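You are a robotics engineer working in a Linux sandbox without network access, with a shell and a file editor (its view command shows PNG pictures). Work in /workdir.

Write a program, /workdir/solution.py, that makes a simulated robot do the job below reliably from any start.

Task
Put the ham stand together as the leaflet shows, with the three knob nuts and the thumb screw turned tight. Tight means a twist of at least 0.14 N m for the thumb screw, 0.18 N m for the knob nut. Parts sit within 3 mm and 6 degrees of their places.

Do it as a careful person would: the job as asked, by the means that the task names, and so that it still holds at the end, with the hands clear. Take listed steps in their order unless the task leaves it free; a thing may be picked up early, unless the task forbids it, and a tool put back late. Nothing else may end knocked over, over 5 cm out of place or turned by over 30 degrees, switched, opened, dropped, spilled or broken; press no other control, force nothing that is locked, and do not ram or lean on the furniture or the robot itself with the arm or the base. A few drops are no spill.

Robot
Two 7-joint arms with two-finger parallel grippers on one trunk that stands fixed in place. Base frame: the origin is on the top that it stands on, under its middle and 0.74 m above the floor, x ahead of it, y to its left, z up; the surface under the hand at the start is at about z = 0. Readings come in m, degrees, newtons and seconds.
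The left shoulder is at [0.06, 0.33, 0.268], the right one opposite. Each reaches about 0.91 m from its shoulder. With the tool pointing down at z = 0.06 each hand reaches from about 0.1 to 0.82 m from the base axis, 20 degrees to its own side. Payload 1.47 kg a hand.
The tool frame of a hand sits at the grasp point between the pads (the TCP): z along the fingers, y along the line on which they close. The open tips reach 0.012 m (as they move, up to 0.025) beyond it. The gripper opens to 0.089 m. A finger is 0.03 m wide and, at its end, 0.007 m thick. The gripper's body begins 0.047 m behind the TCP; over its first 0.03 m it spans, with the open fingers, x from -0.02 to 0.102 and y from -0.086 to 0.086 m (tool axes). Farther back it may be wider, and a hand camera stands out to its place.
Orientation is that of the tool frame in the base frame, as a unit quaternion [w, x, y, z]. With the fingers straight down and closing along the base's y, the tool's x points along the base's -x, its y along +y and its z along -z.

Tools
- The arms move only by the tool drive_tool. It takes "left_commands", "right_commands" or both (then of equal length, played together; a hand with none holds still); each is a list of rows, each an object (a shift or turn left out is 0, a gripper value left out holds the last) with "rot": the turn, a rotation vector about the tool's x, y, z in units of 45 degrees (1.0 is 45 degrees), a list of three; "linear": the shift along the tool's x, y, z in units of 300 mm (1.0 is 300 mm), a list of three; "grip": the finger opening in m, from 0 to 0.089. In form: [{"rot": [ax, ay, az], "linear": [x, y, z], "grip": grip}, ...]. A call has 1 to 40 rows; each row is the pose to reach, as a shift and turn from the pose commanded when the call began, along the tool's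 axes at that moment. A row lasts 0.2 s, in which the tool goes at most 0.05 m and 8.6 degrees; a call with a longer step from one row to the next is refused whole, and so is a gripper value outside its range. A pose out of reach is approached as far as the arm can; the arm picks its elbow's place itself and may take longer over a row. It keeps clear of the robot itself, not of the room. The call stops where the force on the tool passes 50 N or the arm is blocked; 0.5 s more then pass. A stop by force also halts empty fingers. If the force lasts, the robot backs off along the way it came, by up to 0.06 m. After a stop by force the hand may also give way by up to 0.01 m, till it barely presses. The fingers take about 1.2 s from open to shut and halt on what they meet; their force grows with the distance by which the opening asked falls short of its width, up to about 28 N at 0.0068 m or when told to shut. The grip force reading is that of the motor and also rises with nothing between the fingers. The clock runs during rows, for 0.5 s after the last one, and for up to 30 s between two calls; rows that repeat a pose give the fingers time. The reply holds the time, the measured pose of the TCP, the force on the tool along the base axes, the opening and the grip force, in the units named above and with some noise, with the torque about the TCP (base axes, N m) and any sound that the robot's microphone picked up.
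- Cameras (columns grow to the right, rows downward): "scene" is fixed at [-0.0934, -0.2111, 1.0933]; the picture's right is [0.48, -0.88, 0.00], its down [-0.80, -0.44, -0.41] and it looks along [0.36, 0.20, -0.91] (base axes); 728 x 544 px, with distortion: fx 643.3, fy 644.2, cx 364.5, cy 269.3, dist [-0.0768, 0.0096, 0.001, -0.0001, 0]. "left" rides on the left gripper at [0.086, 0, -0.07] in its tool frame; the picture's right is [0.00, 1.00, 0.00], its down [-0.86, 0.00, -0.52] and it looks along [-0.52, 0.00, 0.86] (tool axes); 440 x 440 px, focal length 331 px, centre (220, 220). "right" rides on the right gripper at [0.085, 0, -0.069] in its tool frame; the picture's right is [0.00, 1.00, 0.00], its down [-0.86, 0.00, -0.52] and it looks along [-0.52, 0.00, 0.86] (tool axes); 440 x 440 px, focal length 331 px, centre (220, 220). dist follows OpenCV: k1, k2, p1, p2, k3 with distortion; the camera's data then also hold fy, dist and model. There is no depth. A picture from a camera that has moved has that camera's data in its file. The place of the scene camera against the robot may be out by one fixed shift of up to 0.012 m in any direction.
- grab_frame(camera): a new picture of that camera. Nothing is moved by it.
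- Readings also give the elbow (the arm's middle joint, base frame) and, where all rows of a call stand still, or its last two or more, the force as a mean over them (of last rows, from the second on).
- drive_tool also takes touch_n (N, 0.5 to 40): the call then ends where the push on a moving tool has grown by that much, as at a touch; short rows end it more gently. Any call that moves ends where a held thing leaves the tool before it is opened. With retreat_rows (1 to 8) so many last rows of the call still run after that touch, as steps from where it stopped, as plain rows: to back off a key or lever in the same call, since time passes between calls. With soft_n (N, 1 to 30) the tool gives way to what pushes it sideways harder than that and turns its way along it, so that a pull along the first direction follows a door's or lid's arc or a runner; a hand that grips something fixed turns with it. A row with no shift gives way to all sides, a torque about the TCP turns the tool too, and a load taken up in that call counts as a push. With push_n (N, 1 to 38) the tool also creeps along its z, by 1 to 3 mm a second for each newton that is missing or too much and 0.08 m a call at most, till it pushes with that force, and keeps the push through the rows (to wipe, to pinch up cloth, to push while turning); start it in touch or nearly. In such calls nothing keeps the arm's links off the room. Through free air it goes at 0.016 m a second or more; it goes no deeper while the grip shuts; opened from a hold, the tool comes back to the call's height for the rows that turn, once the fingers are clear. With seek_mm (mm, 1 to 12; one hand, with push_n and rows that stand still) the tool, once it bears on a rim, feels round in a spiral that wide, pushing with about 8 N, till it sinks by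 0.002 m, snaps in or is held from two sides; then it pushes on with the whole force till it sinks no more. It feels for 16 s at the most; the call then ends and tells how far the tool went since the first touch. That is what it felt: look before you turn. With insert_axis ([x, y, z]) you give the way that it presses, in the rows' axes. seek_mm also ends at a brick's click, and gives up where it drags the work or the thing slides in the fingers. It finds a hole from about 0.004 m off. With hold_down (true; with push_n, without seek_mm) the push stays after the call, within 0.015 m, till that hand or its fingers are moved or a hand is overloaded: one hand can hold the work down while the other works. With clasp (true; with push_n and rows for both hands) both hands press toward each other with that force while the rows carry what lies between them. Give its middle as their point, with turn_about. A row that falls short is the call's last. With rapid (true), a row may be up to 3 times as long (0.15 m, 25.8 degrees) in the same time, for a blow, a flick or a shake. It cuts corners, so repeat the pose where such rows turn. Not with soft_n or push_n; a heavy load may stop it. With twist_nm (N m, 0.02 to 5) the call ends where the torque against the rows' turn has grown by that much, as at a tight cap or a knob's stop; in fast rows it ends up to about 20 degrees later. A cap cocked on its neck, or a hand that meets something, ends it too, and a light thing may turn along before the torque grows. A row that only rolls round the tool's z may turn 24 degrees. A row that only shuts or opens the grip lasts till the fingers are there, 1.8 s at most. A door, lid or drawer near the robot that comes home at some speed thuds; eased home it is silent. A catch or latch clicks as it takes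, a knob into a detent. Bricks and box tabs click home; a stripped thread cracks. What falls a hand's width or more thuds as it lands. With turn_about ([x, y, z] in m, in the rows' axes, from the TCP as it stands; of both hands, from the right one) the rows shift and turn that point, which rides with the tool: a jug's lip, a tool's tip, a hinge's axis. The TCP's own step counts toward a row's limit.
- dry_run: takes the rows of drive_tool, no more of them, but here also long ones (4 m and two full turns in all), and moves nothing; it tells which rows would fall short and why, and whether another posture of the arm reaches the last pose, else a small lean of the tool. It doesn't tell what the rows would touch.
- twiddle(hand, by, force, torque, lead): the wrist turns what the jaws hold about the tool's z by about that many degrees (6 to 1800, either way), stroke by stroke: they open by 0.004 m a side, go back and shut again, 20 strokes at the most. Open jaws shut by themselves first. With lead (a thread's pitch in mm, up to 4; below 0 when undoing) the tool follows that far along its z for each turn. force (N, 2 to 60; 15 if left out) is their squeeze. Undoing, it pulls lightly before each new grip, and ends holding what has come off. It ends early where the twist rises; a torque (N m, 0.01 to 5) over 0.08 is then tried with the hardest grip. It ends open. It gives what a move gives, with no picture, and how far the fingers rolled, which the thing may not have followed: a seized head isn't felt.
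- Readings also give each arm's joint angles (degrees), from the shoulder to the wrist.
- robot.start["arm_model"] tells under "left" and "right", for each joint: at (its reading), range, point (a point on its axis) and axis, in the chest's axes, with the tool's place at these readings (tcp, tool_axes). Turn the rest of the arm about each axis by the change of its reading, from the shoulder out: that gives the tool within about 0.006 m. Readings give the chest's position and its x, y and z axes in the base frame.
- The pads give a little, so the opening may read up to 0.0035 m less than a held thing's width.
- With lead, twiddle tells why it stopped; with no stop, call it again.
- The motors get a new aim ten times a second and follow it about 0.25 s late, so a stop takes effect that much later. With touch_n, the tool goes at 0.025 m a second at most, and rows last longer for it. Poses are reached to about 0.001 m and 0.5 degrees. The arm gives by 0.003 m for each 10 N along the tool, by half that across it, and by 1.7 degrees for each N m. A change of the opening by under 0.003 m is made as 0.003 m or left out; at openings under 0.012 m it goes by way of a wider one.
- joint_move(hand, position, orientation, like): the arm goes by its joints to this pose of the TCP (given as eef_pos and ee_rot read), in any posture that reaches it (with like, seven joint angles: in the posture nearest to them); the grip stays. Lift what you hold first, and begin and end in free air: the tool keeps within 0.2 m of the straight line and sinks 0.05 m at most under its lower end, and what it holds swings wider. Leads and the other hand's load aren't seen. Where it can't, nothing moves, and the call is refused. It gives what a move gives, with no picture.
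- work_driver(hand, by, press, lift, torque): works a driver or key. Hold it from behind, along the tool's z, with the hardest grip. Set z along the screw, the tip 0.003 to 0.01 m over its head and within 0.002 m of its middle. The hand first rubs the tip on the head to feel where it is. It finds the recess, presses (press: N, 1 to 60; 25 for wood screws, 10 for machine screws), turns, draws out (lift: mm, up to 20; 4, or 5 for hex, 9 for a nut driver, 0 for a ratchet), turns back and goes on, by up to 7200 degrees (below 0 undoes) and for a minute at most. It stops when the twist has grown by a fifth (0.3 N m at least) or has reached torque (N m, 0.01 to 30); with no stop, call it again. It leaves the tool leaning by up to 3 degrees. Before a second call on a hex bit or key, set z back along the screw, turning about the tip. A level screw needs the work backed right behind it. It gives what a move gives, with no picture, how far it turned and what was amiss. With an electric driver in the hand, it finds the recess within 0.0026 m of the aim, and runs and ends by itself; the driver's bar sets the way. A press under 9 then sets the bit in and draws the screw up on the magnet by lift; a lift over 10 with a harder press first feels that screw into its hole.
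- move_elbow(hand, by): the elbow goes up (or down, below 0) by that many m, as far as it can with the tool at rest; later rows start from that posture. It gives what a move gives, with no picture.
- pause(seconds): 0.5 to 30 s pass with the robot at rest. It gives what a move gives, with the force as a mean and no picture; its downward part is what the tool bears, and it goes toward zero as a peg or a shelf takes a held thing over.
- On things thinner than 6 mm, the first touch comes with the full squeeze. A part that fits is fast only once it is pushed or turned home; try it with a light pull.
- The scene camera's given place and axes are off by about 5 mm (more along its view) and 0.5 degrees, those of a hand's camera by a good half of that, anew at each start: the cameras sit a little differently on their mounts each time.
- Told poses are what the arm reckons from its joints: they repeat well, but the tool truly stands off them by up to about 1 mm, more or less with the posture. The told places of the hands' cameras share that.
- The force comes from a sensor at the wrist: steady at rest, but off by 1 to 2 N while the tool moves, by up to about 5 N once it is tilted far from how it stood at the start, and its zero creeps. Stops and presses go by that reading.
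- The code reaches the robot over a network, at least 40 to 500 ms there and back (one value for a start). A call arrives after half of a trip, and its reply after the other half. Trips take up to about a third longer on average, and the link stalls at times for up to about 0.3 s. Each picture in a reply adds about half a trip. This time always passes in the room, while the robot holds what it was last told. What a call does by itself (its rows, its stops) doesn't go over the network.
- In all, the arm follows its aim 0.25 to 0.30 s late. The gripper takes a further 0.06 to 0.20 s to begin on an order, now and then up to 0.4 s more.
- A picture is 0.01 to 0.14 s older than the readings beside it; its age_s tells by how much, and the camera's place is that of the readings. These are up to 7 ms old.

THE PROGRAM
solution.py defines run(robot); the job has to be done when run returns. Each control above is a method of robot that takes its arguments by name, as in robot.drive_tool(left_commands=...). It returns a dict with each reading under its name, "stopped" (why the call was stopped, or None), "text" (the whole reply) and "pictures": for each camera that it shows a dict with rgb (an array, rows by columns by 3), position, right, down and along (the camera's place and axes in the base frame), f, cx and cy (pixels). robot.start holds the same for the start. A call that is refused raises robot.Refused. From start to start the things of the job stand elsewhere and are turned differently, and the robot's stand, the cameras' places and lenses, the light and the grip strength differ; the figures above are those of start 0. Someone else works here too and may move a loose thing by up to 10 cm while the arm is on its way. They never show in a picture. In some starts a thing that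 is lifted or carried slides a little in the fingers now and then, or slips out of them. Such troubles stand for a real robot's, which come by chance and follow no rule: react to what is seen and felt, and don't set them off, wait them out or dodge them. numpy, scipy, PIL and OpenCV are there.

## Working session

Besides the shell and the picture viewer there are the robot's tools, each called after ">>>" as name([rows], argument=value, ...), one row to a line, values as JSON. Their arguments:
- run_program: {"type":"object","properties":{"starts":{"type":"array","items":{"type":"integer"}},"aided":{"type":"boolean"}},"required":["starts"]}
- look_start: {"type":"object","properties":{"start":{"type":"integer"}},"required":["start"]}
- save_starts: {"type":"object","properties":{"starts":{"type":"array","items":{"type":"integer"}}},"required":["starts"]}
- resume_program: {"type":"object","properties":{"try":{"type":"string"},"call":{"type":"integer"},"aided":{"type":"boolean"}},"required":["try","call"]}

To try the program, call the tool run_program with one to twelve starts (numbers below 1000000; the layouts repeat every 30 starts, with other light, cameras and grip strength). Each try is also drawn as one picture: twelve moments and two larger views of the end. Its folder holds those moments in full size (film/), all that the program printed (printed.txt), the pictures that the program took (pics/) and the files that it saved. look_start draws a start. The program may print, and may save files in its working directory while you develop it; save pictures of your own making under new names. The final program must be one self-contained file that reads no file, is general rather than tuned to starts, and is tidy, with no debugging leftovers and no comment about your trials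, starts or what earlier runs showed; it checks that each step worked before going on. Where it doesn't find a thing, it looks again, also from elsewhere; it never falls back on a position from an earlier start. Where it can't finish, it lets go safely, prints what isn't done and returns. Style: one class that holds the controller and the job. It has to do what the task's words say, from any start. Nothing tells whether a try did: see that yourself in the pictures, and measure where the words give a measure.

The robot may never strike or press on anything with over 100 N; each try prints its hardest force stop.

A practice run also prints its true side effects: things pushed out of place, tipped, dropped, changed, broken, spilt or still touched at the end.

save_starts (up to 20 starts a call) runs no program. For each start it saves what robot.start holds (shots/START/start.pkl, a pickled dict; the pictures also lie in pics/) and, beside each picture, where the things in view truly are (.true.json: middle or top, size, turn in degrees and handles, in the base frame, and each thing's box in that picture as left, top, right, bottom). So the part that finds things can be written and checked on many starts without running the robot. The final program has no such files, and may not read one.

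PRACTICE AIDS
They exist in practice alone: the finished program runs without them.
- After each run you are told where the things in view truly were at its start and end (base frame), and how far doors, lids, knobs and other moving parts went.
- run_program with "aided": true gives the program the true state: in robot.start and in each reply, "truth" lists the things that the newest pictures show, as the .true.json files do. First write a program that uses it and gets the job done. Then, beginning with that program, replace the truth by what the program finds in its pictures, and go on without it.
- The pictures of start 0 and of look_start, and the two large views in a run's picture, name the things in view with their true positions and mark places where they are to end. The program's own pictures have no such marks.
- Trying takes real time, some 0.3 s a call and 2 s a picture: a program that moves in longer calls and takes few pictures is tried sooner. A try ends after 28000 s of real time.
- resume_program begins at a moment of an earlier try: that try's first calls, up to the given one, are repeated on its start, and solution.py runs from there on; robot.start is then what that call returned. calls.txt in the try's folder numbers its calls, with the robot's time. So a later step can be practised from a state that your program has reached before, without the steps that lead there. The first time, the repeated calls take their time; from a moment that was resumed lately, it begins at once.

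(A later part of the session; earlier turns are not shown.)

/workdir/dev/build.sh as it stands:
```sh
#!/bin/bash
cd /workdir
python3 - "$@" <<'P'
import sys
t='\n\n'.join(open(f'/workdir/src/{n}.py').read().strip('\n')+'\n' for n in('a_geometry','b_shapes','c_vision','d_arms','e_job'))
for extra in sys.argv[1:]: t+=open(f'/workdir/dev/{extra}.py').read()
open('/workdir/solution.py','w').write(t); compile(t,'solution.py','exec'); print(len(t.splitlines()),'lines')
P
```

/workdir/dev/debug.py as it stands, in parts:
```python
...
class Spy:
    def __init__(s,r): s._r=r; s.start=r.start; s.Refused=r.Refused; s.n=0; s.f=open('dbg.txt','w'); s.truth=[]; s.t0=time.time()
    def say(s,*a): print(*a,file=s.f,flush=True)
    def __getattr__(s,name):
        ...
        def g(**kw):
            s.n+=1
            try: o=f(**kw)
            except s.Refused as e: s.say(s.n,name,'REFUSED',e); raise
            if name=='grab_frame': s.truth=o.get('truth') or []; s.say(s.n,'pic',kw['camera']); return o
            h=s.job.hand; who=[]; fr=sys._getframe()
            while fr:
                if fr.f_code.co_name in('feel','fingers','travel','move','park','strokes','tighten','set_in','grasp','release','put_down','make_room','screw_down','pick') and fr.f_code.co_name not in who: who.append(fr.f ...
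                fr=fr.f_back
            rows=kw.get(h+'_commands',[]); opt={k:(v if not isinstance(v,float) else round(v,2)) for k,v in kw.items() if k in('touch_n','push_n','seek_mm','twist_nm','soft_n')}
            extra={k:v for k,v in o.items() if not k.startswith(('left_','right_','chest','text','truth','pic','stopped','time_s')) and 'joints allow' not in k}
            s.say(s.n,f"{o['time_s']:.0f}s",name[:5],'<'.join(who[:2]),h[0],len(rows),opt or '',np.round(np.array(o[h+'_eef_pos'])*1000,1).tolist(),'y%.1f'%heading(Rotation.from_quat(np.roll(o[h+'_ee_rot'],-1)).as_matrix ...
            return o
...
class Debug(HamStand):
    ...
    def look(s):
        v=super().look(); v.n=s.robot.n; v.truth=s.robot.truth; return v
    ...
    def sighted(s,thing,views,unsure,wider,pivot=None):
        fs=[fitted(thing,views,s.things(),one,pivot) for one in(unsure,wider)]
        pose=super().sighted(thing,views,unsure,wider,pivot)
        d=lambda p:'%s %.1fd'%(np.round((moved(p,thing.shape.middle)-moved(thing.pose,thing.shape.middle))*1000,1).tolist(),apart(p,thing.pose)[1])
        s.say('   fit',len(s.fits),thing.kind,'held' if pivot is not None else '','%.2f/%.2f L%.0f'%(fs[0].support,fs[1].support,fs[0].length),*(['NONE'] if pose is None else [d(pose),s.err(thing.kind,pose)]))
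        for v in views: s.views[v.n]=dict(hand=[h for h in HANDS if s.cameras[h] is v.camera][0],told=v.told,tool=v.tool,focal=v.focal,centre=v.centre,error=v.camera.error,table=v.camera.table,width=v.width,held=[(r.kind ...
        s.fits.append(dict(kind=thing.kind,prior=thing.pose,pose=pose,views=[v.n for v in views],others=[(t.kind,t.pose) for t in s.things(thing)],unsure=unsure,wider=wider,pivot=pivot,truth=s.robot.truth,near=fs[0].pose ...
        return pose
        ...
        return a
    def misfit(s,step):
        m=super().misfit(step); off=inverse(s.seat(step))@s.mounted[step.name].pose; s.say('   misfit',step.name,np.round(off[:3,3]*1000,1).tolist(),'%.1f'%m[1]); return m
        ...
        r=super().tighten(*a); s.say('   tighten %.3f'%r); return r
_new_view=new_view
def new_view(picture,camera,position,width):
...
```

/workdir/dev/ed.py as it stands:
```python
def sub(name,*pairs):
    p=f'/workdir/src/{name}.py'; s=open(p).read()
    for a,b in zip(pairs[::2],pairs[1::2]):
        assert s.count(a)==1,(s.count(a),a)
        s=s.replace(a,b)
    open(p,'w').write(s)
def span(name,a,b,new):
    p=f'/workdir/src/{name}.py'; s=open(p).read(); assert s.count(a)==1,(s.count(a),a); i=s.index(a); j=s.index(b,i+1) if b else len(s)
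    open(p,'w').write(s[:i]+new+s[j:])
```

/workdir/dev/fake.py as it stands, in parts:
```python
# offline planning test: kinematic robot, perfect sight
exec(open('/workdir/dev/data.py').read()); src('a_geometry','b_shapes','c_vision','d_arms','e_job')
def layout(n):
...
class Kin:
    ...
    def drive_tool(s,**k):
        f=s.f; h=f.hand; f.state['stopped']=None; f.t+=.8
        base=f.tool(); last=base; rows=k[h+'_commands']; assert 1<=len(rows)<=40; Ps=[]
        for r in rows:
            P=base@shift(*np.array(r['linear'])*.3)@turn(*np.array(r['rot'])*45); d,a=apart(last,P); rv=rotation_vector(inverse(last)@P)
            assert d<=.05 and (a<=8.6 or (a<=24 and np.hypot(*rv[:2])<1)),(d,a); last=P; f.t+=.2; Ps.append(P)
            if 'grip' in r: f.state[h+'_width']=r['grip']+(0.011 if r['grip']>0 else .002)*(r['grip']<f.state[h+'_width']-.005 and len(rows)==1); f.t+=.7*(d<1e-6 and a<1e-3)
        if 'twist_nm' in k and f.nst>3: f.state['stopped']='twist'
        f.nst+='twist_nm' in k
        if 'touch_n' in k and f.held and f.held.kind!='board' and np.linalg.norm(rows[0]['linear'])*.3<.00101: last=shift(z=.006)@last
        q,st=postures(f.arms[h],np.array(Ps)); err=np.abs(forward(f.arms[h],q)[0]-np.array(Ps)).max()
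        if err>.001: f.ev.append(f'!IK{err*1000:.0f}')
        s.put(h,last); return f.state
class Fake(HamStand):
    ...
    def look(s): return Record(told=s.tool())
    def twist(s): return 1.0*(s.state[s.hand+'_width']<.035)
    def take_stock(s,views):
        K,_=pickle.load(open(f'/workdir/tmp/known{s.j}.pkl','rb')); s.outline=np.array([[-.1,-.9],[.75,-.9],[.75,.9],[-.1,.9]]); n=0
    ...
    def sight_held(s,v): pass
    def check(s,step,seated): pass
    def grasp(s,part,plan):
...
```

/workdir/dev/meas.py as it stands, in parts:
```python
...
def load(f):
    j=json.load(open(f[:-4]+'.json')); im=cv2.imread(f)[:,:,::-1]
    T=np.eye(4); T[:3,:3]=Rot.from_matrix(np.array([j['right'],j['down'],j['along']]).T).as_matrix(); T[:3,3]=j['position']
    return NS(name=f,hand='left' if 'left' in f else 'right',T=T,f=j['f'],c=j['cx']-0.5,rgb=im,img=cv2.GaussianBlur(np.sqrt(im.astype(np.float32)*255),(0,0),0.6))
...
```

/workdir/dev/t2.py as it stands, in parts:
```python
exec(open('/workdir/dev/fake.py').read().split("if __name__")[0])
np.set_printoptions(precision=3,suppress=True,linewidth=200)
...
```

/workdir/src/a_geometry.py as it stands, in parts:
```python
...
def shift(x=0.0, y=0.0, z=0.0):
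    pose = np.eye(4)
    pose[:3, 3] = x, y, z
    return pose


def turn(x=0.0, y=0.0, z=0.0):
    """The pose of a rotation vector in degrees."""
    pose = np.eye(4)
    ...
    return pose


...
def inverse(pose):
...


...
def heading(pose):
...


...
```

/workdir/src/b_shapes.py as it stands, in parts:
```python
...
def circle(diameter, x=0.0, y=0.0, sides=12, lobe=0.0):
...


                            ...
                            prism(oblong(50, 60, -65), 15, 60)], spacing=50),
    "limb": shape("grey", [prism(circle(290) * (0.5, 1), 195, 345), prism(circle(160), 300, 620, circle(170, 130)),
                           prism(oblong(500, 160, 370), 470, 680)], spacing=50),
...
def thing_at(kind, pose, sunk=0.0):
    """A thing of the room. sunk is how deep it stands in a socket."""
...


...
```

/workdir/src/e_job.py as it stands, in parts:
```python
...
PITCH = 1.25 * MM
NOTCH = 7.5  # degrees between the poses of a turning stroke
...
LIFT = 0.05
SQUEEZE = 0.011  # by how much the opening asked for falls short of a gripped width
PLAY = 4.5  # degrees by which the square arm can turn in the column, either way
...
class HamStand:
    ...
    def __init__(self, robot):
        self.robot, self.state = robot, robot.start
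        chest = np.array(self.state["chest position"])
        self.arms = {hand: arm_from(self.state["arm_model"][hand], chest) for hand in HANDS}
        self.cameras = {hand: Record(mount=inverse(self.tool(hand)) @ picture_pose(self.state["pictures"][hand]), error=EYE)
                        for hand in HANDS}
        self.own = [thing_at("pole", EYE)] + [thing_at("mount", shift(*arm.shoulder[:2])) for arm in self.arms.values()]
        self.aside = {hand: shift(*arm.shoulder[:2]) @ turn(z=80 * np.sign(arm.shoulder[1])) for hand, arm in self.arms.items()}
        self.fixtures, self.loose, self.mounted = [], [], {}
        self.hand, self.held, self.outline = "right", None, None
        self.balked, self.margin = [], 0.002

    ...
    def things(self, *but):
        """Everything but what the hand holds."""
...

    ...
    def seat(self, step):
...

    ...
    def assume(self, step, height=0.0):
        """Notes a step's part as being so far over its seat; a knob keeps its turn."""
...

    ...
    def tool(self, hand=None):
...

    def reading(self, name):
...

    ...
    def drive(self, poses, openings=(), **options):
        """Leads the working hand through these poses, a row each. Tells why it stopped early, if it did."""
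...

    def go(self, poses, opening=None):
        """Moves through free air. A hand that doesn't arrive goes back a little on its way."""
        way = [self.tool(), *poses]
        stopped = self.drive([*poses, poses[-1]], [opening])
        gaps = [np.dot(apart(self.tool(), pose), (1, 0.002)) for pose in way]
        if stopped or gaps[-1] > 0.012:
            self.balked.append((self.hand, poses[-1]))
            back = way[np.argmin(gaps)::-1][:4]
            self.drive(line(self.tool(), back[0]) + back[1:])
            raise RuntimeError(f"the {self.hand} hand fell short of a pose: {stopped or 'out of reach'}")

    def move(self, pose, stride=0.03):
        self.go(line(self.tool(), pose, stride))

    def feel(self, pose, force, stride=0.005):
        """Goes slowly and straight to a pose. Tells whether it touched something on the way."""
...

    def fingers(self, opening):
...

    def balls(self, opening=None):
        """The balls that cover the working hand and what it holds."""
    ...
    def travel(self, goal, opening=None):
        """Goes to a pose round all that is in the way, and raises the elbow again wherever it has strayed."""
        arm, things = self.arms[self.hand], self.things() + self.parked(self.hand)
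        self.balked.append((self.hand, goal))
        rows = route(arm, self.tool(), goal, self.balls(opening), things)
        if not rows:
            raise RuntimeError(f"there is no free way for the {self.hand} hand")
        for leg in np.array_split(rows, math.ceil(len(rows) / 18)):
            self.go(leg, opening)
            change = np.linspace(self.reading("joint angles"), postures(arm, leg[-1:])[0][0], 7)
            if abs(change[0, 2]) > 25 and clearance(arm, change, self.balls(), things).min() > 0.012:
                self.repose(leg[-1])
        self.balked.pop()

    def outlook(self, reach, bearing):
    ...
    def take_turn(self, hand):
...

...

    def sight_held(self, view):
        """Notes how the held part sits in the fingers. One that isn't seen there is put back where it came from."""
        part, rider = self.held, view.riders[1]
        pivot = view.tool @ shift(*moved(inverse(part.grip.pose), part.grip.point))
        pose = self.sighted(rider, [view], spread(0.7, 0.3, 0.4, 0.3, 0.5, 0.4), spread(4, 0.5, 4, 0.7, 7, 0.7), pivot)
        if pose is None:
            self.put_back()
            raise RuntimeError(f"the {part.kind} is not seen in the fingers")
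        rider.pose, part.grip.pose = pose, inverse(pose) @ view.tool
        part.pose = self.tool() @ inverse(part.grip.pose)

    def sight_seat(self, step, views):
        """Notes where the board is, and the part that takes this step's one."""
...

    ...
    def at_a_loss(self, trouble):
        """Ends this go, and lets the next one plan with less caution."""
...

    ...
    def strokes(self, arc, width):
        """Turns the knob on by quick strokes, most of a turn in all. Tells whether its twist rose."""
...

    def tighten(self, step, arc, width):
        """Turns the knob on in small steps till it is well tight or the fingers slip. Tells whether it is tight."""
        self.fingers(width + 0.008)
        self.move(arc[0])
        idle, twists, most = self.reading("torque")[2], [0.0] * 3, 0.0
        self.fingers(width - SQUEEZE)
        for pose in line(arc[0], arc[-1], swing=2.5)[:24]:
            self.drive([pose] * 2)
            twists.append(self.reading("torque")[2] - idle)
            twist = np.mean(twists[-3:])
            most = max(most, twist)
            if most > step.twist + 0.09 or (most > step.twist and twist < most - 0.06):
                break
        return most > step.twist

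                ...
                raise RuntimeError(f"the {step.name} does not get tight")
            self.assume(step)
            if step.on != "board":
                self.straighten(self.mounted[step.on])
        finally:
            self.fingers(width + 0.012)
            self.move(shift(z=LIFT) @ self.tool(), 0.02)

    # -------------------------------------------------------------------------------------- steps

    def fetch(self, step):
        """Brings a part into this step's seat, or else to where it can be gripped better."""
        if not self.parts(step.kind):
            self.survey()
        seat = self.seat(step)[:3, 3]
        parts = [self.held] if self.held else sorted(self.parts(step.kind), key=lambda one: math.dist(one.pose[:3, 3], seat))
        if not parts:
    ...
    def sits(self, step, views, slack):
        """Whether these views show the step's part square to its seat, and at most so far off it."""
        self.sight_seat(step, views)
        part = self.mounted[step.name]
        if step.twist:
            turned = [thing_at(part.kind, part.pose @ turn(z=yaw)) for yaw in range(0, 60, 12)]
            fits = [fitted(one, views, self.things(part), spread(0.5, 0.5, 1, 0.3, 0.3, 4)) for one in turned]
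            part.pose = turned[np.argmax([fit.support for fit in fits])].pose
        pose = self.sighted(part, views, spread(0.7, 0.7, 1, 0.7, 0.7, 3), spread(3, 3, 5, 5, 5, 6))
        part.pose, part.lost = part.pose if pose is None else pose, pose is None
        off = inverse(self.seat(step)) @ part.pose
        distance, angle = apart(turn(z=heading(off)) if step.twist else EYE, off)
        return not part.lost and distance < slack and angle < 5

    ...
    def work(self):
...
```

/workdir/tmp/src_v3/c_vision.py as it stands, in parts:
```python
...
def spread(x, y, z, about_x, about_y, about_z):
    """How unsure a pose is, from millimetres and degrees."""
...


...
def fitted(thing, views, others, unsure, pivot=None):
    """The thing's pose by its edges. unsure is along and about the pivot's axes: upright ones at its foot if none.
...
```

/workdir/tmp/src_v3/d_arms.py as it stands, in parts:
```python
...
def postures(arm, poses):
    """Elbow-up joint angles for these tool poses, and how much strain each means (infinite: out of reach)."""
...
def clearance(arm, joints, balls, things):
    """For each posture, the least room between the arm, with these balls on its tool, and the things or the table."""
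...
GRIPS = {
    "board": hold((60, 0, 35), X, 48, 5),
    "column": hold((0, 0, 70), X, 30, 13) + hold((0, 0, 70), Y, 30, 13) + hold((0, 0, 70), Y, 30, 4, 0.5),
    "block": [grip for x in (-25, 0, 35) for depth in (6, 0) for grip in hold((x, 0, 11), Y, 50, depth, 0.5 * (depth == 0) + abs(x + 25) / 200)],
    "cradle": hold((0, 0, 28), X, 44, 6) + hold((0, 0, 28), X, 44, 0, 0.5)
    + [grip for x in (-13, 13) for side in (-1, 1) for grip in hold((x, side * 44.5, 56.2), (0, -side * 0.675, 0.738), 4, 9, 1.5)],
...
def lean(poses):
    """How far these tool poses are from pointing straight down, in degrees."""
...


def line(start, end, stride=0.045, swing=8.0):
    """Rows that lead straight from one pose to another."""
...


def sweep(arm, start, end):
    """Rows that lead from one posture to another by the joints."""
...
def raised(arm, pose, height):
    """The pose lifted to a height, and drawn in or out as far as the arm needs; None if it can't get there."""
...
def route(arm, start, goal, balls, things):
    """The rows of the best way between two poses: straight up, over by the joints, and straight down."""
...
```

```bash
cd /workdir && cat > tmp/edit2.py <<'E'
import sys; sys.path.insert(0,'/workdir/dev')
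from ed import *
span('e_job','    def tighten(self','    # -------------------------------------------------------------------------------------- steps','''    def rewind(self, arc, width):
        self.fingers(width + 0.008)
        self.move(arc[0])

    def tighten(self, step, arc, width):
        """Turns the knob on in small steps, till it is well tight or the fingers slip. Tells whether it is tight."""
        self.rewind(arc, width)
        idle, twists, most = self.reading("torque")[2], [0.0] * 3, 0.0
        self.fingers(width - SQUEEZE)
        for _ in range(3 * min(len(arc) - 1, 8)):
            self.drive([self.tool() @ turn(z=NOTCH / 3)] * 2)
            twists.append(self.reading("torque")[2] - idle)
            twist = np.mean(twists[-3:])
            most = max(most, twist)
            if most > step.twist + 0.09 or (most > step.twist and twist < most - 0.06):
                break
        return most > step.twist

    def turn_home(self, step, arc, width):
        """Runs the knob down its thread and tightens it. Tells whether it got tight, and then still holds it."""
        for left in range(math.ceil(1.3 * step.entry / PITCH), 0, -1):
            if self.strokes(arc, width) or left == 1:
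                if self.tighten(step, arc, width):
                    return True
                self.rewind(arc, width)
        return False

    def straighten(self, bearer):
        """Turns a part that the gripped screw has dragged along back to the middle of its play. Tells whether it is there."""
        for _ in range(5):
            views = [self.look()]
            self.sight_turn(bearer, views, range(-12, 13, 6))
            pose = self.sighted(bearer, views, spread(0.7, 0.7, 0.3, 0.5, 0.5, 3), spread(2, 2, 0.5, 1.5, 1.5, 5))
            if pose is None:
                break
            bearer.pose, off = pose, heading(inverse(self.mounted["board"].pose) @ pose)
            if abs(off) < 2:
                return True
            beyond = off - np.clip(off, -PLAY, PLAY)
            self.drive([self.tool() @ turn(z=roll) for roll in (*np.linspace(0, off + beyond, 8), off, off)])
        return False

    def screw_down(self, step):
        """Turns the knob of this step till it is tight, with the hand that has more room for it."""
        knob, width = self.mounted[step.name], GRIPS[step.kind][0].width
        hand, arc = self.arc(step, self.seat(step), self.things(knob))
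        if len(arc) < 5:
            self.at_a_loss(f"no hand has room to turn the {step.name}")
        self.take_turn(hand)
        self.travel(shift(z=LIFT) @ arc[0], width + 0.012)
        before = self.seat(step)
        self.sight_seat(step, [self.look()])
        arc = shift(*(self.seat(step) - before)[:3, 3]) @ arc
        self.move(shift(z=step.entry + 0.016) @ arc[0])
        tight = not self.feel(arc[0], 6) and self.turn_home(step, arc, width)
        self.assume(step, 0.0 if tight else step.entry / 3)
        square = tight and (step.on == "board" or self.straighten(self.mounted[step.on]))
        self.fingers(width + 0.012)
        self.move(shift(z=LIFT) @ self.tool(), 0.02)
        if not square:
            raise RuntimeError(f"the {step.on} does not stand square" if tight else f"the {step.name} does not get tight")

''')
sub('e_job','''            turned = [thing_at(part.kind, part.pose @ turn(z=yaw)) for yaw in range(0, 60, 12)]
            fits = [fitted(one, views, self.things(part), spread(0.5, 0.5, 1, 0.3, 0.3, 4)) for one in turned]
            part.pose = turned[np.argmax([fit.support for fit in fits])].pose
''','''            self.sight_turn(part, views, range(0, 60, 12))
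''','''    def sight_held(self''','''    def sight_turn(self, part, views, yaws):
        """Notes the part as turned by the one of these angles that fits the views best."""
        turned = [thing_at(part.kind, part.pose @ turn(z=yaw)) for yaw in yaws]
        unsure = spread(0.5, 0.5, 1, 0.3, 0.3, (yaws[1] - yaws[0]) / 3)
        part.pose = max(turned, key=lambda one: fitted(one, views, self.things(part), unsure).support).pose

    def sight_held(self''',
'''        self.balked.append((self.hand, goal))
        rows = route(arm, self.tool(), goal, self.balls(opening), things)
        if not rows:
''','''        rows = route(arm, self.tool(), goal, self.balls(opening), things)
        if not rows:
            self.balked.append((self.hand, goal))
''','self.go(leg, opening)','self.go(leg, goal, opening)','''        self.balked.pop()
''','','''    def go(self, poses, opening=None):
        """Moves through free air. A hand that doesn't arrive goes back a little on its way."""''','''    def go(self, poses, goal, opening=None):
        """Moves through free air towards a goal. A hand that falls short goes back a little, and shuns that goal."""''',
'self.balked.append((self.hand, poses[-1]))','self.balked.append((self.hand, goal))','self.go(line(self.tool(), pose, stride))','self.go(line(self.tool(), pose, stride), pose)')

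p='/workdir/dev/debug.py'; s=open(p).read()
i=s.index('    def misfit'); j=s.index('_new_view=new_view')
s=s[:i]+'''    def sits(s,step,views,slack):
        m=super().sits(step,views,slack); off=inverse(s.seat(step))@s.mounted[step.name].pose; s.say('   misfit',step.name,np.round(off[:3,3]*1000,1).tolist(),'%.1f'%heading(off),m); return m
    def tighten(s,*a):
        s.robot.tw=[]; r=super().tighten(*a); s.say('   TW',r,s.robot.tw[3:]); return r
    def straighten(s,b):
        r=super().straighten(b); s.say('   STRAIGHT',r,'%.1f'%heading(inverse(s.mounted['board'].pose)@b.pose)); return r
'''+s[j:]
s=s.replace("s.truth=[]; s.t0","s.truth=[]; s.tw=[]; s.t0").replace("            rows=kw.get(","            s.tw.append(o[h+'_torque'][2])\n            if o['time_s']>CAP: raise TimeoutError('time cap')\n            rows=kw.get(")
s=s.replace("'strokes','tighten',","'strokes','tighten','straighten','vantage',").replace("TRIES=6","TRIES=6; CAP=1150")
open(p,'w').write(s)
p='/workdir/dev/fake.py'; s=open(p).read()
s=s.replace("    def twist(s): return 1.0*(s.state[s.hand+'_width']<.035)\n","    def tighten(s,*a): super().tighten(*a); return True\n    def straighten(s,b): return True\n").replace("def check(s,step,seated): pass","def check(s,*a): return True")
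open(p,'w').write(s)
E
python3 tmp/edit2.py && dev/build.sh debug && export OMP_NUM_THREADS=1 OPENBLAS_NUM_THREADS=1 && (timeout 550 python3 dev/fake.py 'range(0,30,2)' > tmp/f0.txt 2>&1 & timeout 550 python3 dev/fake.py 'range(1,30,2)' > tmp/f1.txt 2>&1; wait); cat tmp/f0.txt tmp/f1.txt | grep -v "put together"
```

```text
1653 lines
drip dish: the drip dish did not go in
drip dish: the drip dish did not go in
drip dish: the drip dish did not go in
drip dish: the drip dish did not go in
drip dish: the drip dish did not go in
drip dish: the drip dish did not go in
drip dish: the drip dish did not go in
drip dish: the drip dish did not go in
drip dish: the drip dish did not go in
drip dish: the drip dish did not go in
Not done: drip dish
0 931s cpu10 col:l30>30 nut:r0>0/r75 nut:r0>0/r75 blo:l0>0 nut:r0>0/r158 cra:r0w44>0 arm:l0>0 hoo:l0>0 scr:r0>0/r158 dis:r0w2>0>0>0>0>0>0>0>0>0>0
drip dish: the drip dish did not go in
drip dish: the drip dish did not go in
drip dish: the drip dish did not go in
drip dish: the drip dish did not go in
drip dish: the drip dish did not go in
drip dish: the drip dish did not go in
drip dish: the drip dish did not go in
drip dish: the drip dish did not go in
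drip dish: the drip dish did not go in
drip dish: the drip dish did not go in
Not done: drip dish
2 922s cpu9 col:l0>0 nut:r0>0/r68 nut:l0>0/l68 blo:l0>0 nut:l0>0/l158 cra:r45w4>61 arm:l0>0 hoo:l0>0 scr:l0>0/l158 dis:l0w2>0>0>0>0>0>0>0>0>0>0
drip dish: the drip dish did not go in
drip dish: the drip dish did not go in
drip dish: the drip dish did not go in
drip dish: the drip dish did not go in
drip dish: the drip dish did not go in
drip dish: the drip dish did not go in
drip dish: the drip dish did not go in
drip dish: the drip dish did not go in
drip dish: the drip dish did not go in
drip dish: the drip dish did not go in
Not done: drip dish
4 956s cpu11 col:l0>0 nut:r0>0/r75 nut:r0>0/r75 blo:l0>0 nut:r0>0/r158 cra:r45w4>table0 cra:r0w44>0 arm:l0>0 hoo:l0>0 scr:r0>0/r158 dis:r0w2>0>0>0>0>0>0>0>0>0>0
swivel cradle: there is no free way for the right hand
swivel cradle: there is no free way for the right hand
swivel cradle: no hand can move the cradle
swivel cradle: there is no free way for the right hand
swivel cradle: there is no free way for the right hand
swivel cradle: no hand can move the cradle
swivel cradle: there is no free way for the right hand
swivel cradle: there is no free way for the right hand
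swivel cradle: there is no free way for the right hand
swivel cradle: no hand can move the cradle
there is no free way for the right hand
Not done: swivel cradle, square arm, hoop, thumb screw, drip dish
6 602s cpu43 col:l0>0 boa:r0(58,20) nut:l0>0/l60 nut:l0>0/l68 blo:r0>0 nut:l15>15/r158 cra:r0w44 cra:r15w44 cra:r0w44 cra:r15w44 cra:r0w44 cra:r15w44 cra:r15w44
cradle block: there is no free way for the left hand
drip dish: the drip dish did not go in
drip dish: the drip dish did not go in
drip dish: the drip dish did not go in
drip dish: the drip dish did not go in
drip dish: the drip dish did not go in
drip dish: the drip dish did not go in
drip dish: the drip dish did not go in
drip dish: the drip dish did not go in
drip dish: the drip dish did not go in
drip dish: the drip dish did not go in
Not done: drip dish
8 927s cpu12 col:l0>0 nut:r0>0/r75 nut:r0>0/r75 blo:l15 blo:l30>30 nut:l15>15/l158 cra:r0w44>0 arm:l0>0 hoo:l0>0 scr:r48>15/r158 dis:r0w2>0>0>0>0>0>0>0>0>0>0
drip dish: the drip dish did not go in
drip dish: the drip dish did not go in
drip dish: the drip dish did not go in
drip dish: the drip dish did not go in
drip dish: the drip dish did not go in
drip dish: the drip dish did not go in
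drip dish: the drip dish did not go in
drip dish: the drip dish did not go in
drip dish: the drip dish did not go in
drip dish: the drip dish did not go in
Not done: drip dish
10 892s cpu10 col:l0>0 nut:r0>0/r75 nut:r0>0/r75 blo:r15>15 nut:r0>0/r158 cra:r0w44>0 arm:l0>0 hoo:l0>0 scr:r15>15/r158 dis:r0w2>0>0>0>0>0>0>0>0>0>0
drip dish: the drip dish did not go in
drip dish: the drip dish did not go in
drip dish: the drip dish did not go in
drip dish: the drip dish did not go in
drip dish: the drip dish did not go in
drip dish: the drip dish did not go in
drip dish: the drip dish did not go in
drip dish: the drip dish did not go in
drip dish: the drip dish did not go in
drip dish: the drip dish did not go in
Not done: drip dish
12 968s cpu17 boa:r0(28,25) col:l0>0 nut:r0>0/r68 nut:r0>0/r68 blo:l0>0 nut:l0>0/l158 cra:r0w44>0 arm:l0>0 hoo:l0>0 scr:l15>15/l158 dis:r0w2>0>0>0>0>0>0>0>0>0>0
thumb screw: there is no free way for the left hand
thumb screw: there is no free way for the left hand
thumb screw: there is no free way for the left hand
thumb screw: there is no free way for the left hand
thumb screw: there is no free way for the left hand
thumb screw: there is no free way for the left hand
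drip dish: the drip dish did not go in
drip dish: the drip dish did not go in
drip dish: the drip dish did not go in
drip dish: the drip dish did not go in
drip dish: the drip dish did not go in
drip dish: the drip dish did not go in
drip dish: the drip dish did not go in
drip dish: the drip dish did not go in
drip dish: the drip dish did not go in
drip dish: the drip dish did not go in
Not done: drip dish
14 963s cpu18 boa:r0(10,10) col:l15>15 nut:l0>0/l68 nut:l0>0/l68 blo:l0>0 nut:r0>0/r158 cra:r0w44>0 arm:l0>0 hoo:l0>0 scr:l15 scr:l15>15>15>15>15>15>table0 scr:r0>0/r158 dis:r0w2>0>0>0>0>0>0>0>0>0>0
drip dish: the drip dish did not go in
drip dish: the drip dish did not go in
drip dish: the drip dish did not go in
drip dish: the drip dish did not go in
drip dish: the drip dish did not go in
drip dish: the drip dish did not go in
drip dish: the drip dish did not go in
drip dish: the drip dish did not go in
drip dish: the drip dish did not go in
drip dish: the drip dish did not go in
Not done: drip dish
16 898s cpu10 col:r0>0 nut:l0>0/l75 nut:l0>0/l75 blo:r0>0 nut:l0>0/l158 cra:r0w44>0 arm:r0>0 hoo:r0>0 scr:r0>0/r158 dis:r0w2>0>0>0>0>0>0>0>0>0>0
drip dish: the drip dish did not go in
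drip dish: the drip dish did not go in
drip dish: the drip dish did not go in
drip dish: the drip dish did not go in
drip dish: the drip dish did not go in
drip dish: the drip dish did not go in
drip dish: the drip dish did not go in
drip dish: the drip dish did not go in
drip dish: the drip dish did not go in
drip dish: the drip dish did not go in
Not done: drip dish
18 997s cpu17 boa:r0(30,20) col:l15>15 nut:r0>0/r60 nut:l0>0/l68 blo:l0>0 nut:r0>0/r158 cra:l0w44>0 arm:l0>0 hoo:l0>0 scr:r15>15/l158 dis:r0w2>0>0>0>0>0>0>0>0>0>0
drip dish: the drip dish did not go in
drip dish: the drip dish did not go in
drip dish: the drip dish did not go in
drip dish: the drip dish did not go in
drip dish: the drip dish did not go in
drip dish: the drip dish did not go in
drip dish: the drip dish did not go in
drip dish: the drip dish did not go in
drip dish: the drip dish did not go in
drip dish: the drip dish did not go in
Not done: drip dish
20 942s cpu10 boa:r0(14,5) col:l0>0 nut:r0>0/r68 nut:l0>0/l68 blo:l0>0 nut:l0>0/l158 cra:r0w44>0 arm:l0>0 hoo:l0>0 scr:l0>0/l158 dis:r0w2>0>0>0>0>0>0>0>0>0>0
drip dish: the drip dish did not go in
drip dish: the drip dish did not go in
drip dish: the drip dish did not go in
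drip dish: the drip dish did not go in
drip dish: the drip dish did not go in
drip dish: the drip dish did not go in
drip dish: the drip dish did not go in
drip dish: the drip dish did not go in
drip dish: the drip dish did not go in
drip dish: the drip dish did not go in
Not done: drip dish
22 898s cpu11 col:l0>0 nut:l0>0/l75 nut:l0>0/l75 blo:r0>0 nut:r0>0/r158 cra:l0w44>0 arm:l0>0 hoo:l0>0 scr:l0>0/l158 dis:l0w2>0>0>0>0>0>0>0>0>0>0
drip dish: the drip dish did not go in
drip dish: the drip dish did not go in
drip dish: the drip dish did not go in
drip dish: the drip dish did not go in
drip dish: the drip dish did not go in
drip dish: the drip dish did not go in
drip dish: the drip dish did not go in
drip dish: the drip dish did not go in
drip dish: the drip dish did not go in
drip dish: the drip dish did not go in
Not done: drip dish
24 898s cpu10 col:r15>15 nut:r0>0/r75 nut:r0>0/r75 blo:l0>0 nut:l0>0/l158 cra:r22w44>30 arm:l0>0 hoo:l0>0 scr:l0>0/l158 dis:r0w2>0>0>0>0>0>0>0>0>0>0
square arm: there is no free way for the right hand
square arm: there is no free way for the right hand
square arm: there is no free way for the right hand
square arm: there is no free way for the right hand
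square arm: there is no free way for the right hand
square arm: there is no free way for the right hand
square arm: there is no free way for the right hand
square arm: there is no free way for the right hand
square arm: there is no free way for the right hand
square arm: there is no free way for the right hand
there is no free way for the right hand
Not done: square arm, hoop, thumb screw, drip dish
26 594s cpu12 col:l0>0 nut:l0>0/l68 nut:r0>0/r68 blo:l30>30 nut:r15>15/r158 cra:r0w44>0 arm:l0 arm:l0 arm:l0 arm:l0 arm:l0 arm:l0 arm:l0 arm:l0 arm:l0 arm:l0
drip dish: the drip dish did not go in
drip dish: the drip dish did not go in
drip dish: the drip dish did not go in
drip dish: the drip dish did not go in
drip dish: the drip dish did not go in
drip dish: the drip dish did not go in
drip dish: the drip dish did not go in
drip dish: the drip dish did not go in
drip dish: the drip dish did not go in
drip dish: the drip dish did not go in
Not done: drip dish
28 880s cpu10 col:r0>0 nut:r0>0/r75 nut:r0>0/r75 blo:l0>0 nut:l30>30/l158 cra:l0w44>0 arm:r0>0 hoo:r0>0 scr:l30>30/l158 dis:l0w2>0>0>0>0>0>0>0>0>0>0
swivel cradle: there is no free way for the left hand
swivel cradle: there is no free way for the left hand
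swivel cradle: there is no free way for the left hand
swivel cradle: there is no free way for the left hand
swivel cradle: there is no free way for the left hand
swivel cradle: there is no free way for the left hand
swivel cradle: there is no free way for the left hand
swivel cradle: there is no free way for the left hand
swivel cradle: there is no free way for the left hand
swivel cradle: there is no free way for the left hand
there is no free way for the left hand
Not done: swivel cradle, square arm, hoop, thumb screw, drip dish
1 588s cpu17 boa:r15(20,5) col:l0>0 nut:l0>0/l75 nut:r0>0/r60 blo:r30>30 nut:l15>15/l68 cra:r15w44 cra:r15w44 cra:r15w44 cra:r15w44 cra:r15w44 cra:r15w44 cra:r15w44 cra:r15w44 cra:r15w44 cra:r15w44
drip dish: the drip dish did not go in
drip dish: the drip dish did not go in
drip dish: the drip dish did not go in
drip dish: the drip dish did not go in
drip dish: the drip dish did not go in
drip dish: the drip dish did not go in
drip dish: the drip dish did not go in
drip dish: the drip dish did not go in
drip dish: the drip dish did not go in
drip dish: the drip dish did not go in
Not done: drip dish
3 942s cpu11 col:l0>0 nut:r0>0/r75 nut:l0>0/l68 blo:l0>0 nut:r0>0/r158 cra:r15w44>15 arm:l0>0 hoo:l0>0 scr:r0>0/r158 dis:r0w2>0>0>0>0>0>0>0>0>0>0
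second knob nut: there is no free way for the right hand
second knob nut: there is no free way for the right hand
second knob nut: there is no free way for the right hand
second knob nut: there is no free way for the right hand
second knob nut: there is no free way for the right hand
second knob nut: there is no free way for the right hand
second knob nut: there is no free way for the right hand
second knob nut: there is no free way for the right hand
second knob nut: there is no free way for the right hand
second knob nut: there is no free way for the right hand
there is no free way for the right hand
Not done: second knob nut, cradle block, third knob nut, swivel cradle, square arm, hoop, thumb screw, drip dish
5 246s cpu23 boa:r0(36,15) col:l0>0 nut:r0>0/r60 nut:l0 nut:l0 nut:l0 nut:l0 nut:l0 nut:l0 nut:l0 nut:l0 nut:l0 nut:l0
first knob nut: there is no free way for the right hand
Not done: first knob nut, second knob nut, cradle block, third knob nut, swivel cradle, square arm, hoop, thumb screw, drip dish
7 328s cpu74 boa:r0(20,10) col:l30>30 nut:l45>table0 nut:l0>table0 nut:r0>0>table0 boa:r0(10,5) nut:l0>table0 nut:l0>table0 nut:l0>table0 nut:l0>table0 nut:l0>table0 nut:l0>table0
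drip dish: the drip dish did not go in
drip dish: the drip dish did not go in
drip dish: the drip dish did not go in
drip dish: the drip dish did not go in
drip dish: the drip dish did not go in
drip dish: the drip dish did not go in
drip dish: the drip dish did not go in
drip dish: the drip dish did not go in
drip dish: the drip dish did not go in
drip dish: the drip dish did not go in
Not done: drip dish
11 1028s cpu26 boa:r0(20,5) col:r15>15 nut:l30>table90 nut:l60>30/r75 nut:r0>0/r75 blo:r0>0 nut:l0>0/l158 cra:r30w4>table52 cra:r22w44>30 arm:l0>0 hoo:l0>0 scr:r0>0/r158 dis:r0w2>0>0>0>0>0>0>0>0>0>0
drip dish: the drip dish did not go in
drip dish: the drip dish did not go in
drip dish: the drip dish did not go in
drip dish: the drip dish did not go in
drip dish: the drip dish did not go in
drip dish: the drip dish did not go in
drip dish: the drip dish did not go in
drip dish: the drip dish did not go in
drip dish: the drip dish did not go in
drip dish: the drip dish did not go in
Not done: drip dish
13 935s cpu10 boa:r0(10,10) col:l15>15 nut:r0>0/r68 nut:r0>0/r68 blo:r0>0 nut:l0>0/l158 cra:r0w44>0 arm:l0>0 hoo:l0>0 scr:l0>0/l158 dis:l0w2>0>0>0>0>0>0>0>0>0>0
drip dish: the drip dish did not go in
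drip dish: the drip dish did not go in
drip dish: the drip dish did not go in
drip dish: the drip dish did not go in
drip dish: the drip dish did not go in
drip dish: the drip dish did not go in
drip dish: the drip dish did not go in
drip dish: the drip dish did not go in
drip dish: the drip dish did not go in
drip dish: the drip dish did not go in
Not done: drip dish
15 939s cpu15 boa:r0(20,15) col:l30>30 nut:r0>0/r60 nut:l0>0/l68 blo:l0>0 nut:l0>0/l158 cra:l15w44>15 arm:l0>0 hoo:l0>0 scr:l15>15/l158 dis:r0w2>0>0>0>0>0>0>0>0>0>0
drip dish: the drip dish did not go in
drip dish: the drip dish did not go in
drip dish: the drip dish did not go in
drip dish: the drip dish did not go in
drip dish: the drip dish did not go in
drip dish: the drip dish did not go in
drip dish: the drip dish did not go in
drip dish: the drip dish did not go in
drip dish: the drip dish did not go in
drip dish: the drip dish did not go in
Not done: drip dish
23 914s cpu12 col:l30>30 nut:l0>0/l60 nut:l0>0/l75 blo:l15>15 nut:l15>15/l158 cra:r15w44>15 arm:l15>15 hoo:r0>0 scr:r0>0/r158 dis:r0w2>0>0>0>0>0>0>0>0>0>0
drip dish: the drip dish did not go in
drip dish: the drip dish did not go in
drip dish: the drip dish did not go in
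drip dish: the drip dish did not go in
drip dish: the drip dish did not go in
drip dish: the drip dish did not go in
drip dish: the drip dish did not go in
drip dish: the drip dish did not go in
drip dish: the drip dish did not go in
drip dish: the drip dish did not go in
Not done: drip dish
25 950s cpu28 boa:r0(78,25) col:l15>15 nut:l0>0/l60 nut:l0>0/l68 blo:r0>0 nut:l15>15/r158 cra:r0w44>0 arm:l0>0 hoo:l0>0 scr:l0>0/l158 dis:l0w2>0>0>0>0>0>0>0>0>0>0
second knob nut: there is no free way for the right hand
second knob nut: there is no free way for the right hand
second knob nut: there is no free way for the right hand
second knob nut: there is no free way for the right hand
second knob nut: there is no free way for the right hand
second knob nut: there is no free way for the right hand
second knob nut: there is no free way for the right hand
second knob nut: there is no free way for the right hand
second knob nut: there is no free way for the right hand
second knob nut: there is no free way for the right hand
there is no free way for the right hand
Not done: second knob nut, cradle block, third knob nut, swivel cradle, square arm, hoop, thumb screw, drip dish
27 247s cpu23 boa:r0(28,25) col:l0>0 nut:r0>0/r60 nut:r0 nut:r0 nut:l0 nut:l0 nut:l0 nut:l0 nut:l0 nut:l0 nut:l0 nut:l0
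drip dish: the drip dish did not go in
drip dish: the drip dish did not go in
drip dish: the drip dish did not go in
drip dish: the drip dish did not go in
drip dish: the drip dish did not go in
drip dish: the drip dish did not go in
drip dish: the drip dish did not go in
drip dish: the drip dish did not go in
drip dish: the drip dish did not go in
drip dish: the drip dish did not go in
Not done: drip dish
29 959s cpu14 boa:r0(20,5) col:l30>30 nut:r30>30/r68 nut:r0>0/r68 blo:l0>0 nut:l0>0/l158 cra:r15w44>15 arm:l0>0 hoo:l0>0 scr:l15>15/l158 dis:l0w2>0>0>0>0>0>0>0>0>0>0
```

View /workdir/runs/014_start64/film.png

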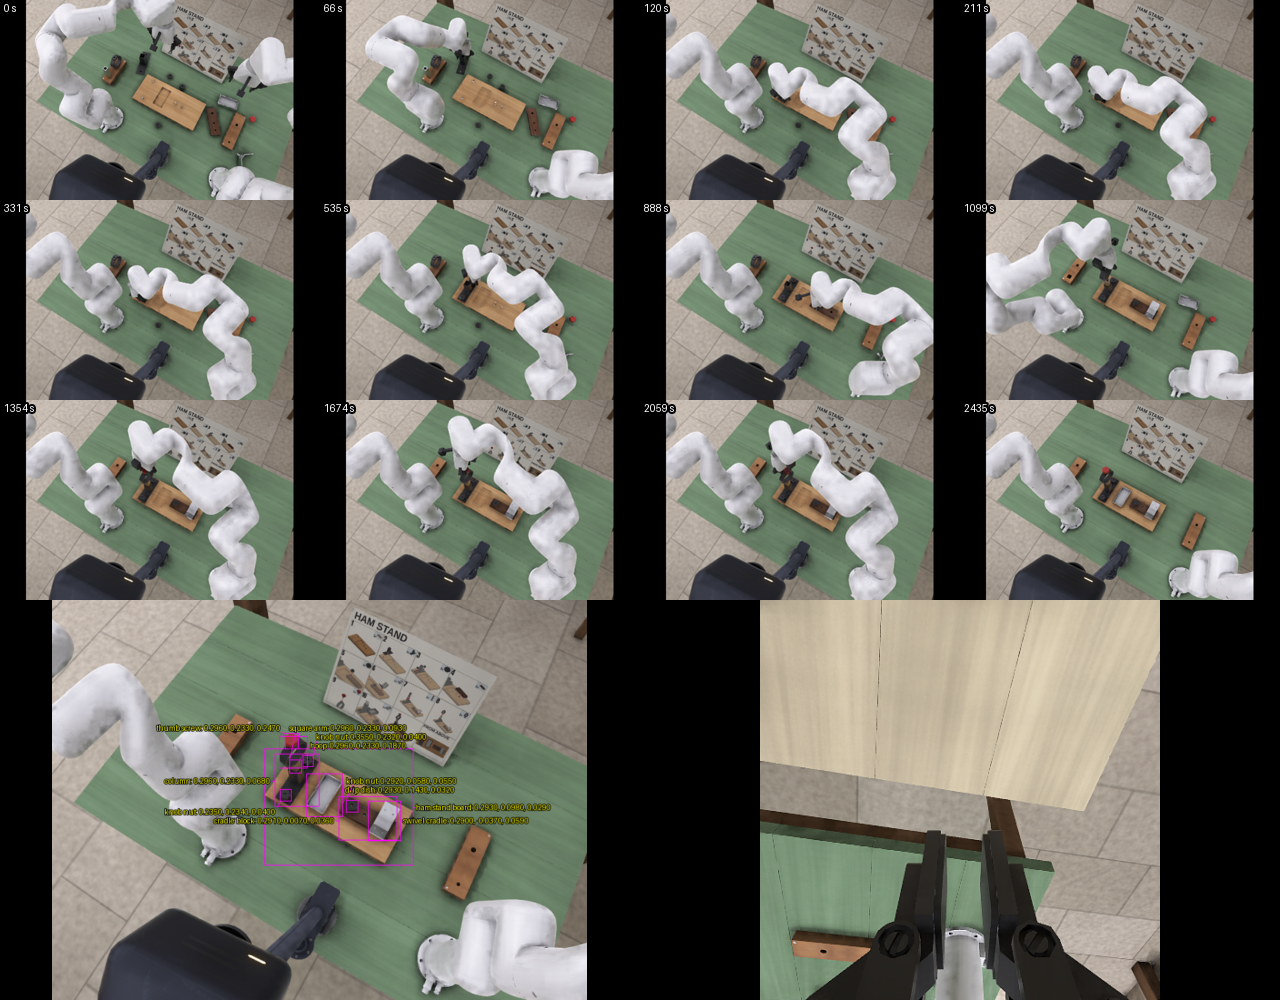

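```bash
cd /workdir && python3 -c "
import pickle
s=pickle.load(open('shots/0/start.pkl','rb'))
for h in ('left','right'): print(s['arm_model'][h]['range'])
"; ls runs/014_start64/film
```

```text
[[-175.0, 175.0], [-116.0, 118.0], [-175.0, 175.0], [-3.0, 181.0], [-175.0, 175.0], [-95.0, 178.0], [-175.0, 175.0]]
[[-175.0, 175.0], [-116.0, 118.0], [-175.0, 175.0], [-3.0, 181.0], [-175.0, 175.0], [-95.0, 178.0], [-175.0, 175.0]]
00_0s.png
01_66s.png
02_120s.png
03_211s.png
04_331s.png
05_535s.png
06_888s.png
07_1099s.png
08_1354s.png
09_1674s.png
10_2059s.png
11_2435s.png
```

```bash
cd /workdir && python3 - <<'E'
import sys; sys.path.insert(0,'/workdir/dev')
from ed import *
sub('e_job','turn(z=80 * np.sign','turn(z=140 * np.sign')
sub('b_shapes','circle(290) * (0.5, 1)','circle(290) * (0.45, 1)')
p='dev/fake.py'; s=open(p).read()
s=s.replace("f.held.kind!='board' and np.linalg.norm(rows[0]['linear'])*.3<.00101","k['touch_n']==2.5")
open(p,'w').write(s)
E
cat > dev/ff.sh <<'E'
#!/bin/bash
cd /workdir; export OMP_NUM_THREADS=1 OPENBLAS_NUM_THREADS=1
timeout 570 python3 dev/fake.py "list(${1:-range(30)})[::2]" > tmp/f0.txt 2>&1 &
timeout 570 python3 dev/fake.py "list(${1:-range(30)})[1::2]" > tmp/f1.txt 2>&1; wait
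cat tmp/f0.txt tmp/f1.txt | grep -v "put together" | uniq -c | sed 's/^ *1 //; s/[a-z]*:[lr]0\(w[0-9]*\)\?>0\(\/[lr]\(158\|75\|68\)\)\? *//g' | cut -c1-200
E
chmod +x dev/ff.sh; dev/ff.sh
```

```text
0 842s cpu9 
2 861s cpu9 cra:r45w4>61 
4 897s cpu10 cra:r45w4>table0 
6 915s cpu21 boa:r0(71,5) /r60 /l60 
8 882s cpu9 scr:r48>15/r158 
10 867s cpu9 scr:r30>30/r158 
12 878s cpu10 /r60 scr:l30>30/l158 
14 870s cpu11 boa:r0(14,5) col:l15>15 scr:l15>15/l158 
16 829s cpu9 
     10 second knob nut: there is no free way for the right hand
there is no free way for the right hand
Not done: second knob nut, cradle block, third knob nut, swivel cradle, square arm, hoop, thumb screw, drip dish
18 269s cpu16 boa:r0(10,0) col:l15>15 nut:l0 nut:l0 nut:l0 nut:l0 nut:l0 nut:l0 nut:l0 nut:l0 nut:l0 nut:l0
20 874s cpu8 
22 825s cpu10 
24 833s cpu9 cra:r22w44>30 
26 842s cpu10 nut:r15>15/r158 scr:l15>15/l158 
28 843s cpu9 nut:r15>15/r158 scr:r15>15/r158 
1 862s cpu10 blo:r30>30 nut:l15>15/l158 cra:r15w44>15 
3 889s cpu10 cra:r15w44>15 
      3 cradle block: no hand can move the block
5 861s cpu11 boa:r0(10,5) /r60 /l60 blo:l15>15 
7 923s cpu22 col:l30>30 nut:l45>table0 nut:l0>table0 /l60 
11 890s cpu10 col:r15>15 cra:r30w4>table52 cra:r22w44>30 
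13 843s cpu9 col:l15>15 /r60 
15 858s cpu10 col:l30>30 scr:l15>15/l158 
23 801s cpu11 col:r30>30 nut:l15>15/l158 cra:r15w44>15 
25 860s cpu20 boa:r0(63,10) col:l15>15 /r60 /l60 
27 916s cpu11 boa:r0(10,10) /r60 /l60 nut:r30>30/r158 scr:l30>30/l158 
thumb screw: there is no free way for the right hand
29 887s cpu10 col:l30>30 /l60 cra:r15w44>15 scr:r30 scr:r30>30/r158 
```

```bash
cd /workdir && cat > dev/r2.py <<'E'
__name__='x'; exec(open('/workdir/dev/fake.py').read())
_route=route; seen=[]
def route(arm,start,goal,balls,things):
    r=_route(arm,start,goal,balls,things)
    if not r and len(seen)<2:
        seen.append(1); print('start',np.round(start[:3,3],3),'%.0f'%heading(start),'goal',np.round(goal[:3,3],3),'%.0f'%heading(goal),'lean %.0f %.0f'%(lean(start),lean(goal)))
        for height in sorted({0.0, start[2, 3], goal[2, 3], *np.arange(0.12, 0.56, 0.08)}):
            first, last = raised(arm, start, height), raised(arm, goal, height)
            if first is None or last is None: print('%.2f'%height,'unreach',first is None,last is None); continue
            poses = np.array([start, *line(start, first), *sweep(arm, *postures(arm, np.array([first, last]))[0]), *line(last, goal)])
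            q=postures(arm,poses)[0]; R=np.array([clearance(arm,q,balls,[t]) for t in things]); k,i=np.unravel_index(R.argmin(),R.shape)
            print('%.2f'%height,things[k].kind,'%.3f'%R.min(),i,len(poses),np.round(poses[i,:3,3],3),'%.0f'%heading(poses[i]),'ends %.3f %.3f'%(R[:,0].min(),R[:,-1].min()))
    return r
TRIES=4
for n in eval(sys.argv[1]): seen.clear(); f=Fake(n); f.work(); print(f.ev, np.round(f.mounted['board'].pose[:3,3],3),heading(f.mounted['board'].pose))
E
OMP_NUM_THREADS=1 python3 dev/r2.py '[18,29]' | uniq | cut -c1-220
```

```text
start [0.206 0.314 0.113] -15 goal [-0.361 -0.684  0.35 ] -140 lean 0 0
0.00 leaflet -0.025 15 61 [ 0.645 -0.06   0.175] -45 ends 0.005 0.040
0.11 leaflet -0.025 15 61 [ 0.645 -0.06   0.175] -45 ends 0.005 0.040
0.12 leaflet -0.025 15 61 [ 0.644 -0.06   0.18 ] -45 ends 0.005 0.040
0.20 leaflet -0.007 15 61 [ 0.627 -0.033  0.238] -44 ends 0.005 0.040
0.28 limb 0.002 2 63 [0.206 0.314 0.196] -15 ends 0.005 0.040
0.35 limb -0.003 2 59 [0.201 0.291 0.192] -15 ends 0.005 0.040
0.36 limb -0.002 2 59 [0.201 0.29  0.195] -15 ends 0.005 0.040
0.44 limb -0.002 2 61 [0.201 0.29  0.195] -15 ends 0.005 0.040
0.52 limb 0.003 2 56 [0.196 0.271 0.187] -15 ends 0.005 0.040
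second knob nut: there is no free way for the right hand
start [0.206 0.314 0.113] -15 goal [-0.361 -0.684  0.35 ] -140 lean 0 0
0.00 leaflet -0.025 15 61 [ 0.645 -0.06   0.175] -45 ends 0.005 0.040
0.11 leaflet -0.025 15 61 [ 0.645 -0.06   0.175] -45 ends 0.005 0.040
0.12 leaflet -0.025 15 61 [ 0.644 -0.06   0.18 ] -45 ends 0.005 0.040
0.20 leaflet -0.007 15 61 [ 0.627 -0.033  0.238] -44 ends 0.005 0.040
0.28 limb 0.002 2 63 [0.206 0.314 0.196] -15 ends 0.005 0.040
0.35 limb -0.003 2 59 [0.201 0.291 0.192] -15 ends 0.005 0.040
0.36 limb -0.002 2 59 [0.201 0.29  0.195] -15 ends 0.005 0.040
0.44 limb -0.002 2 61 [0.201 0.29  0.195] -15 ends 0.005 0.040
0.52 limb 0.003 2 56 [0.196 0.271 0.187] -15 ends 0.005 0.040
second knob nut: there is no free way for the right hand
there is no free way for the right hand
Not done: second knob nut, cradle block, third knob nut, swivel cradle, square arm, hoop, thumb screw, drip dish
['boa:r0(10,0)', 'col:l15>15', 'nut:r0>0/r68', 'nut:l0', 'nut:l0', 'nut:l0', 'nut:l0'] [ 0.283  0.188 -0.   ] -82.77923650550572
start [-0.361 -0.684  0.35 ] -140 goal [-0.017 -0.174  0.122] 127 lean 0 30
0.00 pole -0.024 56 60 [ 0.003 -0.149  0.13 ] 118 ends 0.040 0.005
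0.12 pole -0.024 56 60 [ 0.003 -0.149  0.13 ] 118 ends 0.040 0.005
0.20 pole -0.008 57 61 [-0.007 -0.163  0.204] 122 ends 0.040 0.005
0.28 pole 0.002 60 63 [-0.017 -0.174  0.201] 127 ends 0.040 0.005
0.35 pole 0.002 62 65 [-0.017 -0.174  0.198] 127 ends 0.040 0.005
0.36 pole 0.002 62 65 [-0.017 -0.174  0.201] 127 ends 0.040 0.005
0.44 pole 0.002 66 69 [-0.017 -0.174  0.201] 127 ends 0.040 0.005
0.52 pole 0.002 59 61 [-0.017 -0.174  0.166] 127 ends 0.040 0.005
thumb screw: there is no free way for the right hand
The ham stand is put together.
['col:l30>30', 'nut:r0>0/r68', 'nut:l0>0/l60', 'blo:l0>0', 'nut:l0>0/l158', 'cra:r15w44>15', 'arm:l0>0', 'hoo:l0>0', 'scr:r30', 'scr:r30>30/r158', 'dis:r0w2>0'] [0.217 0.079 0.   ] -95.83030879399263
```

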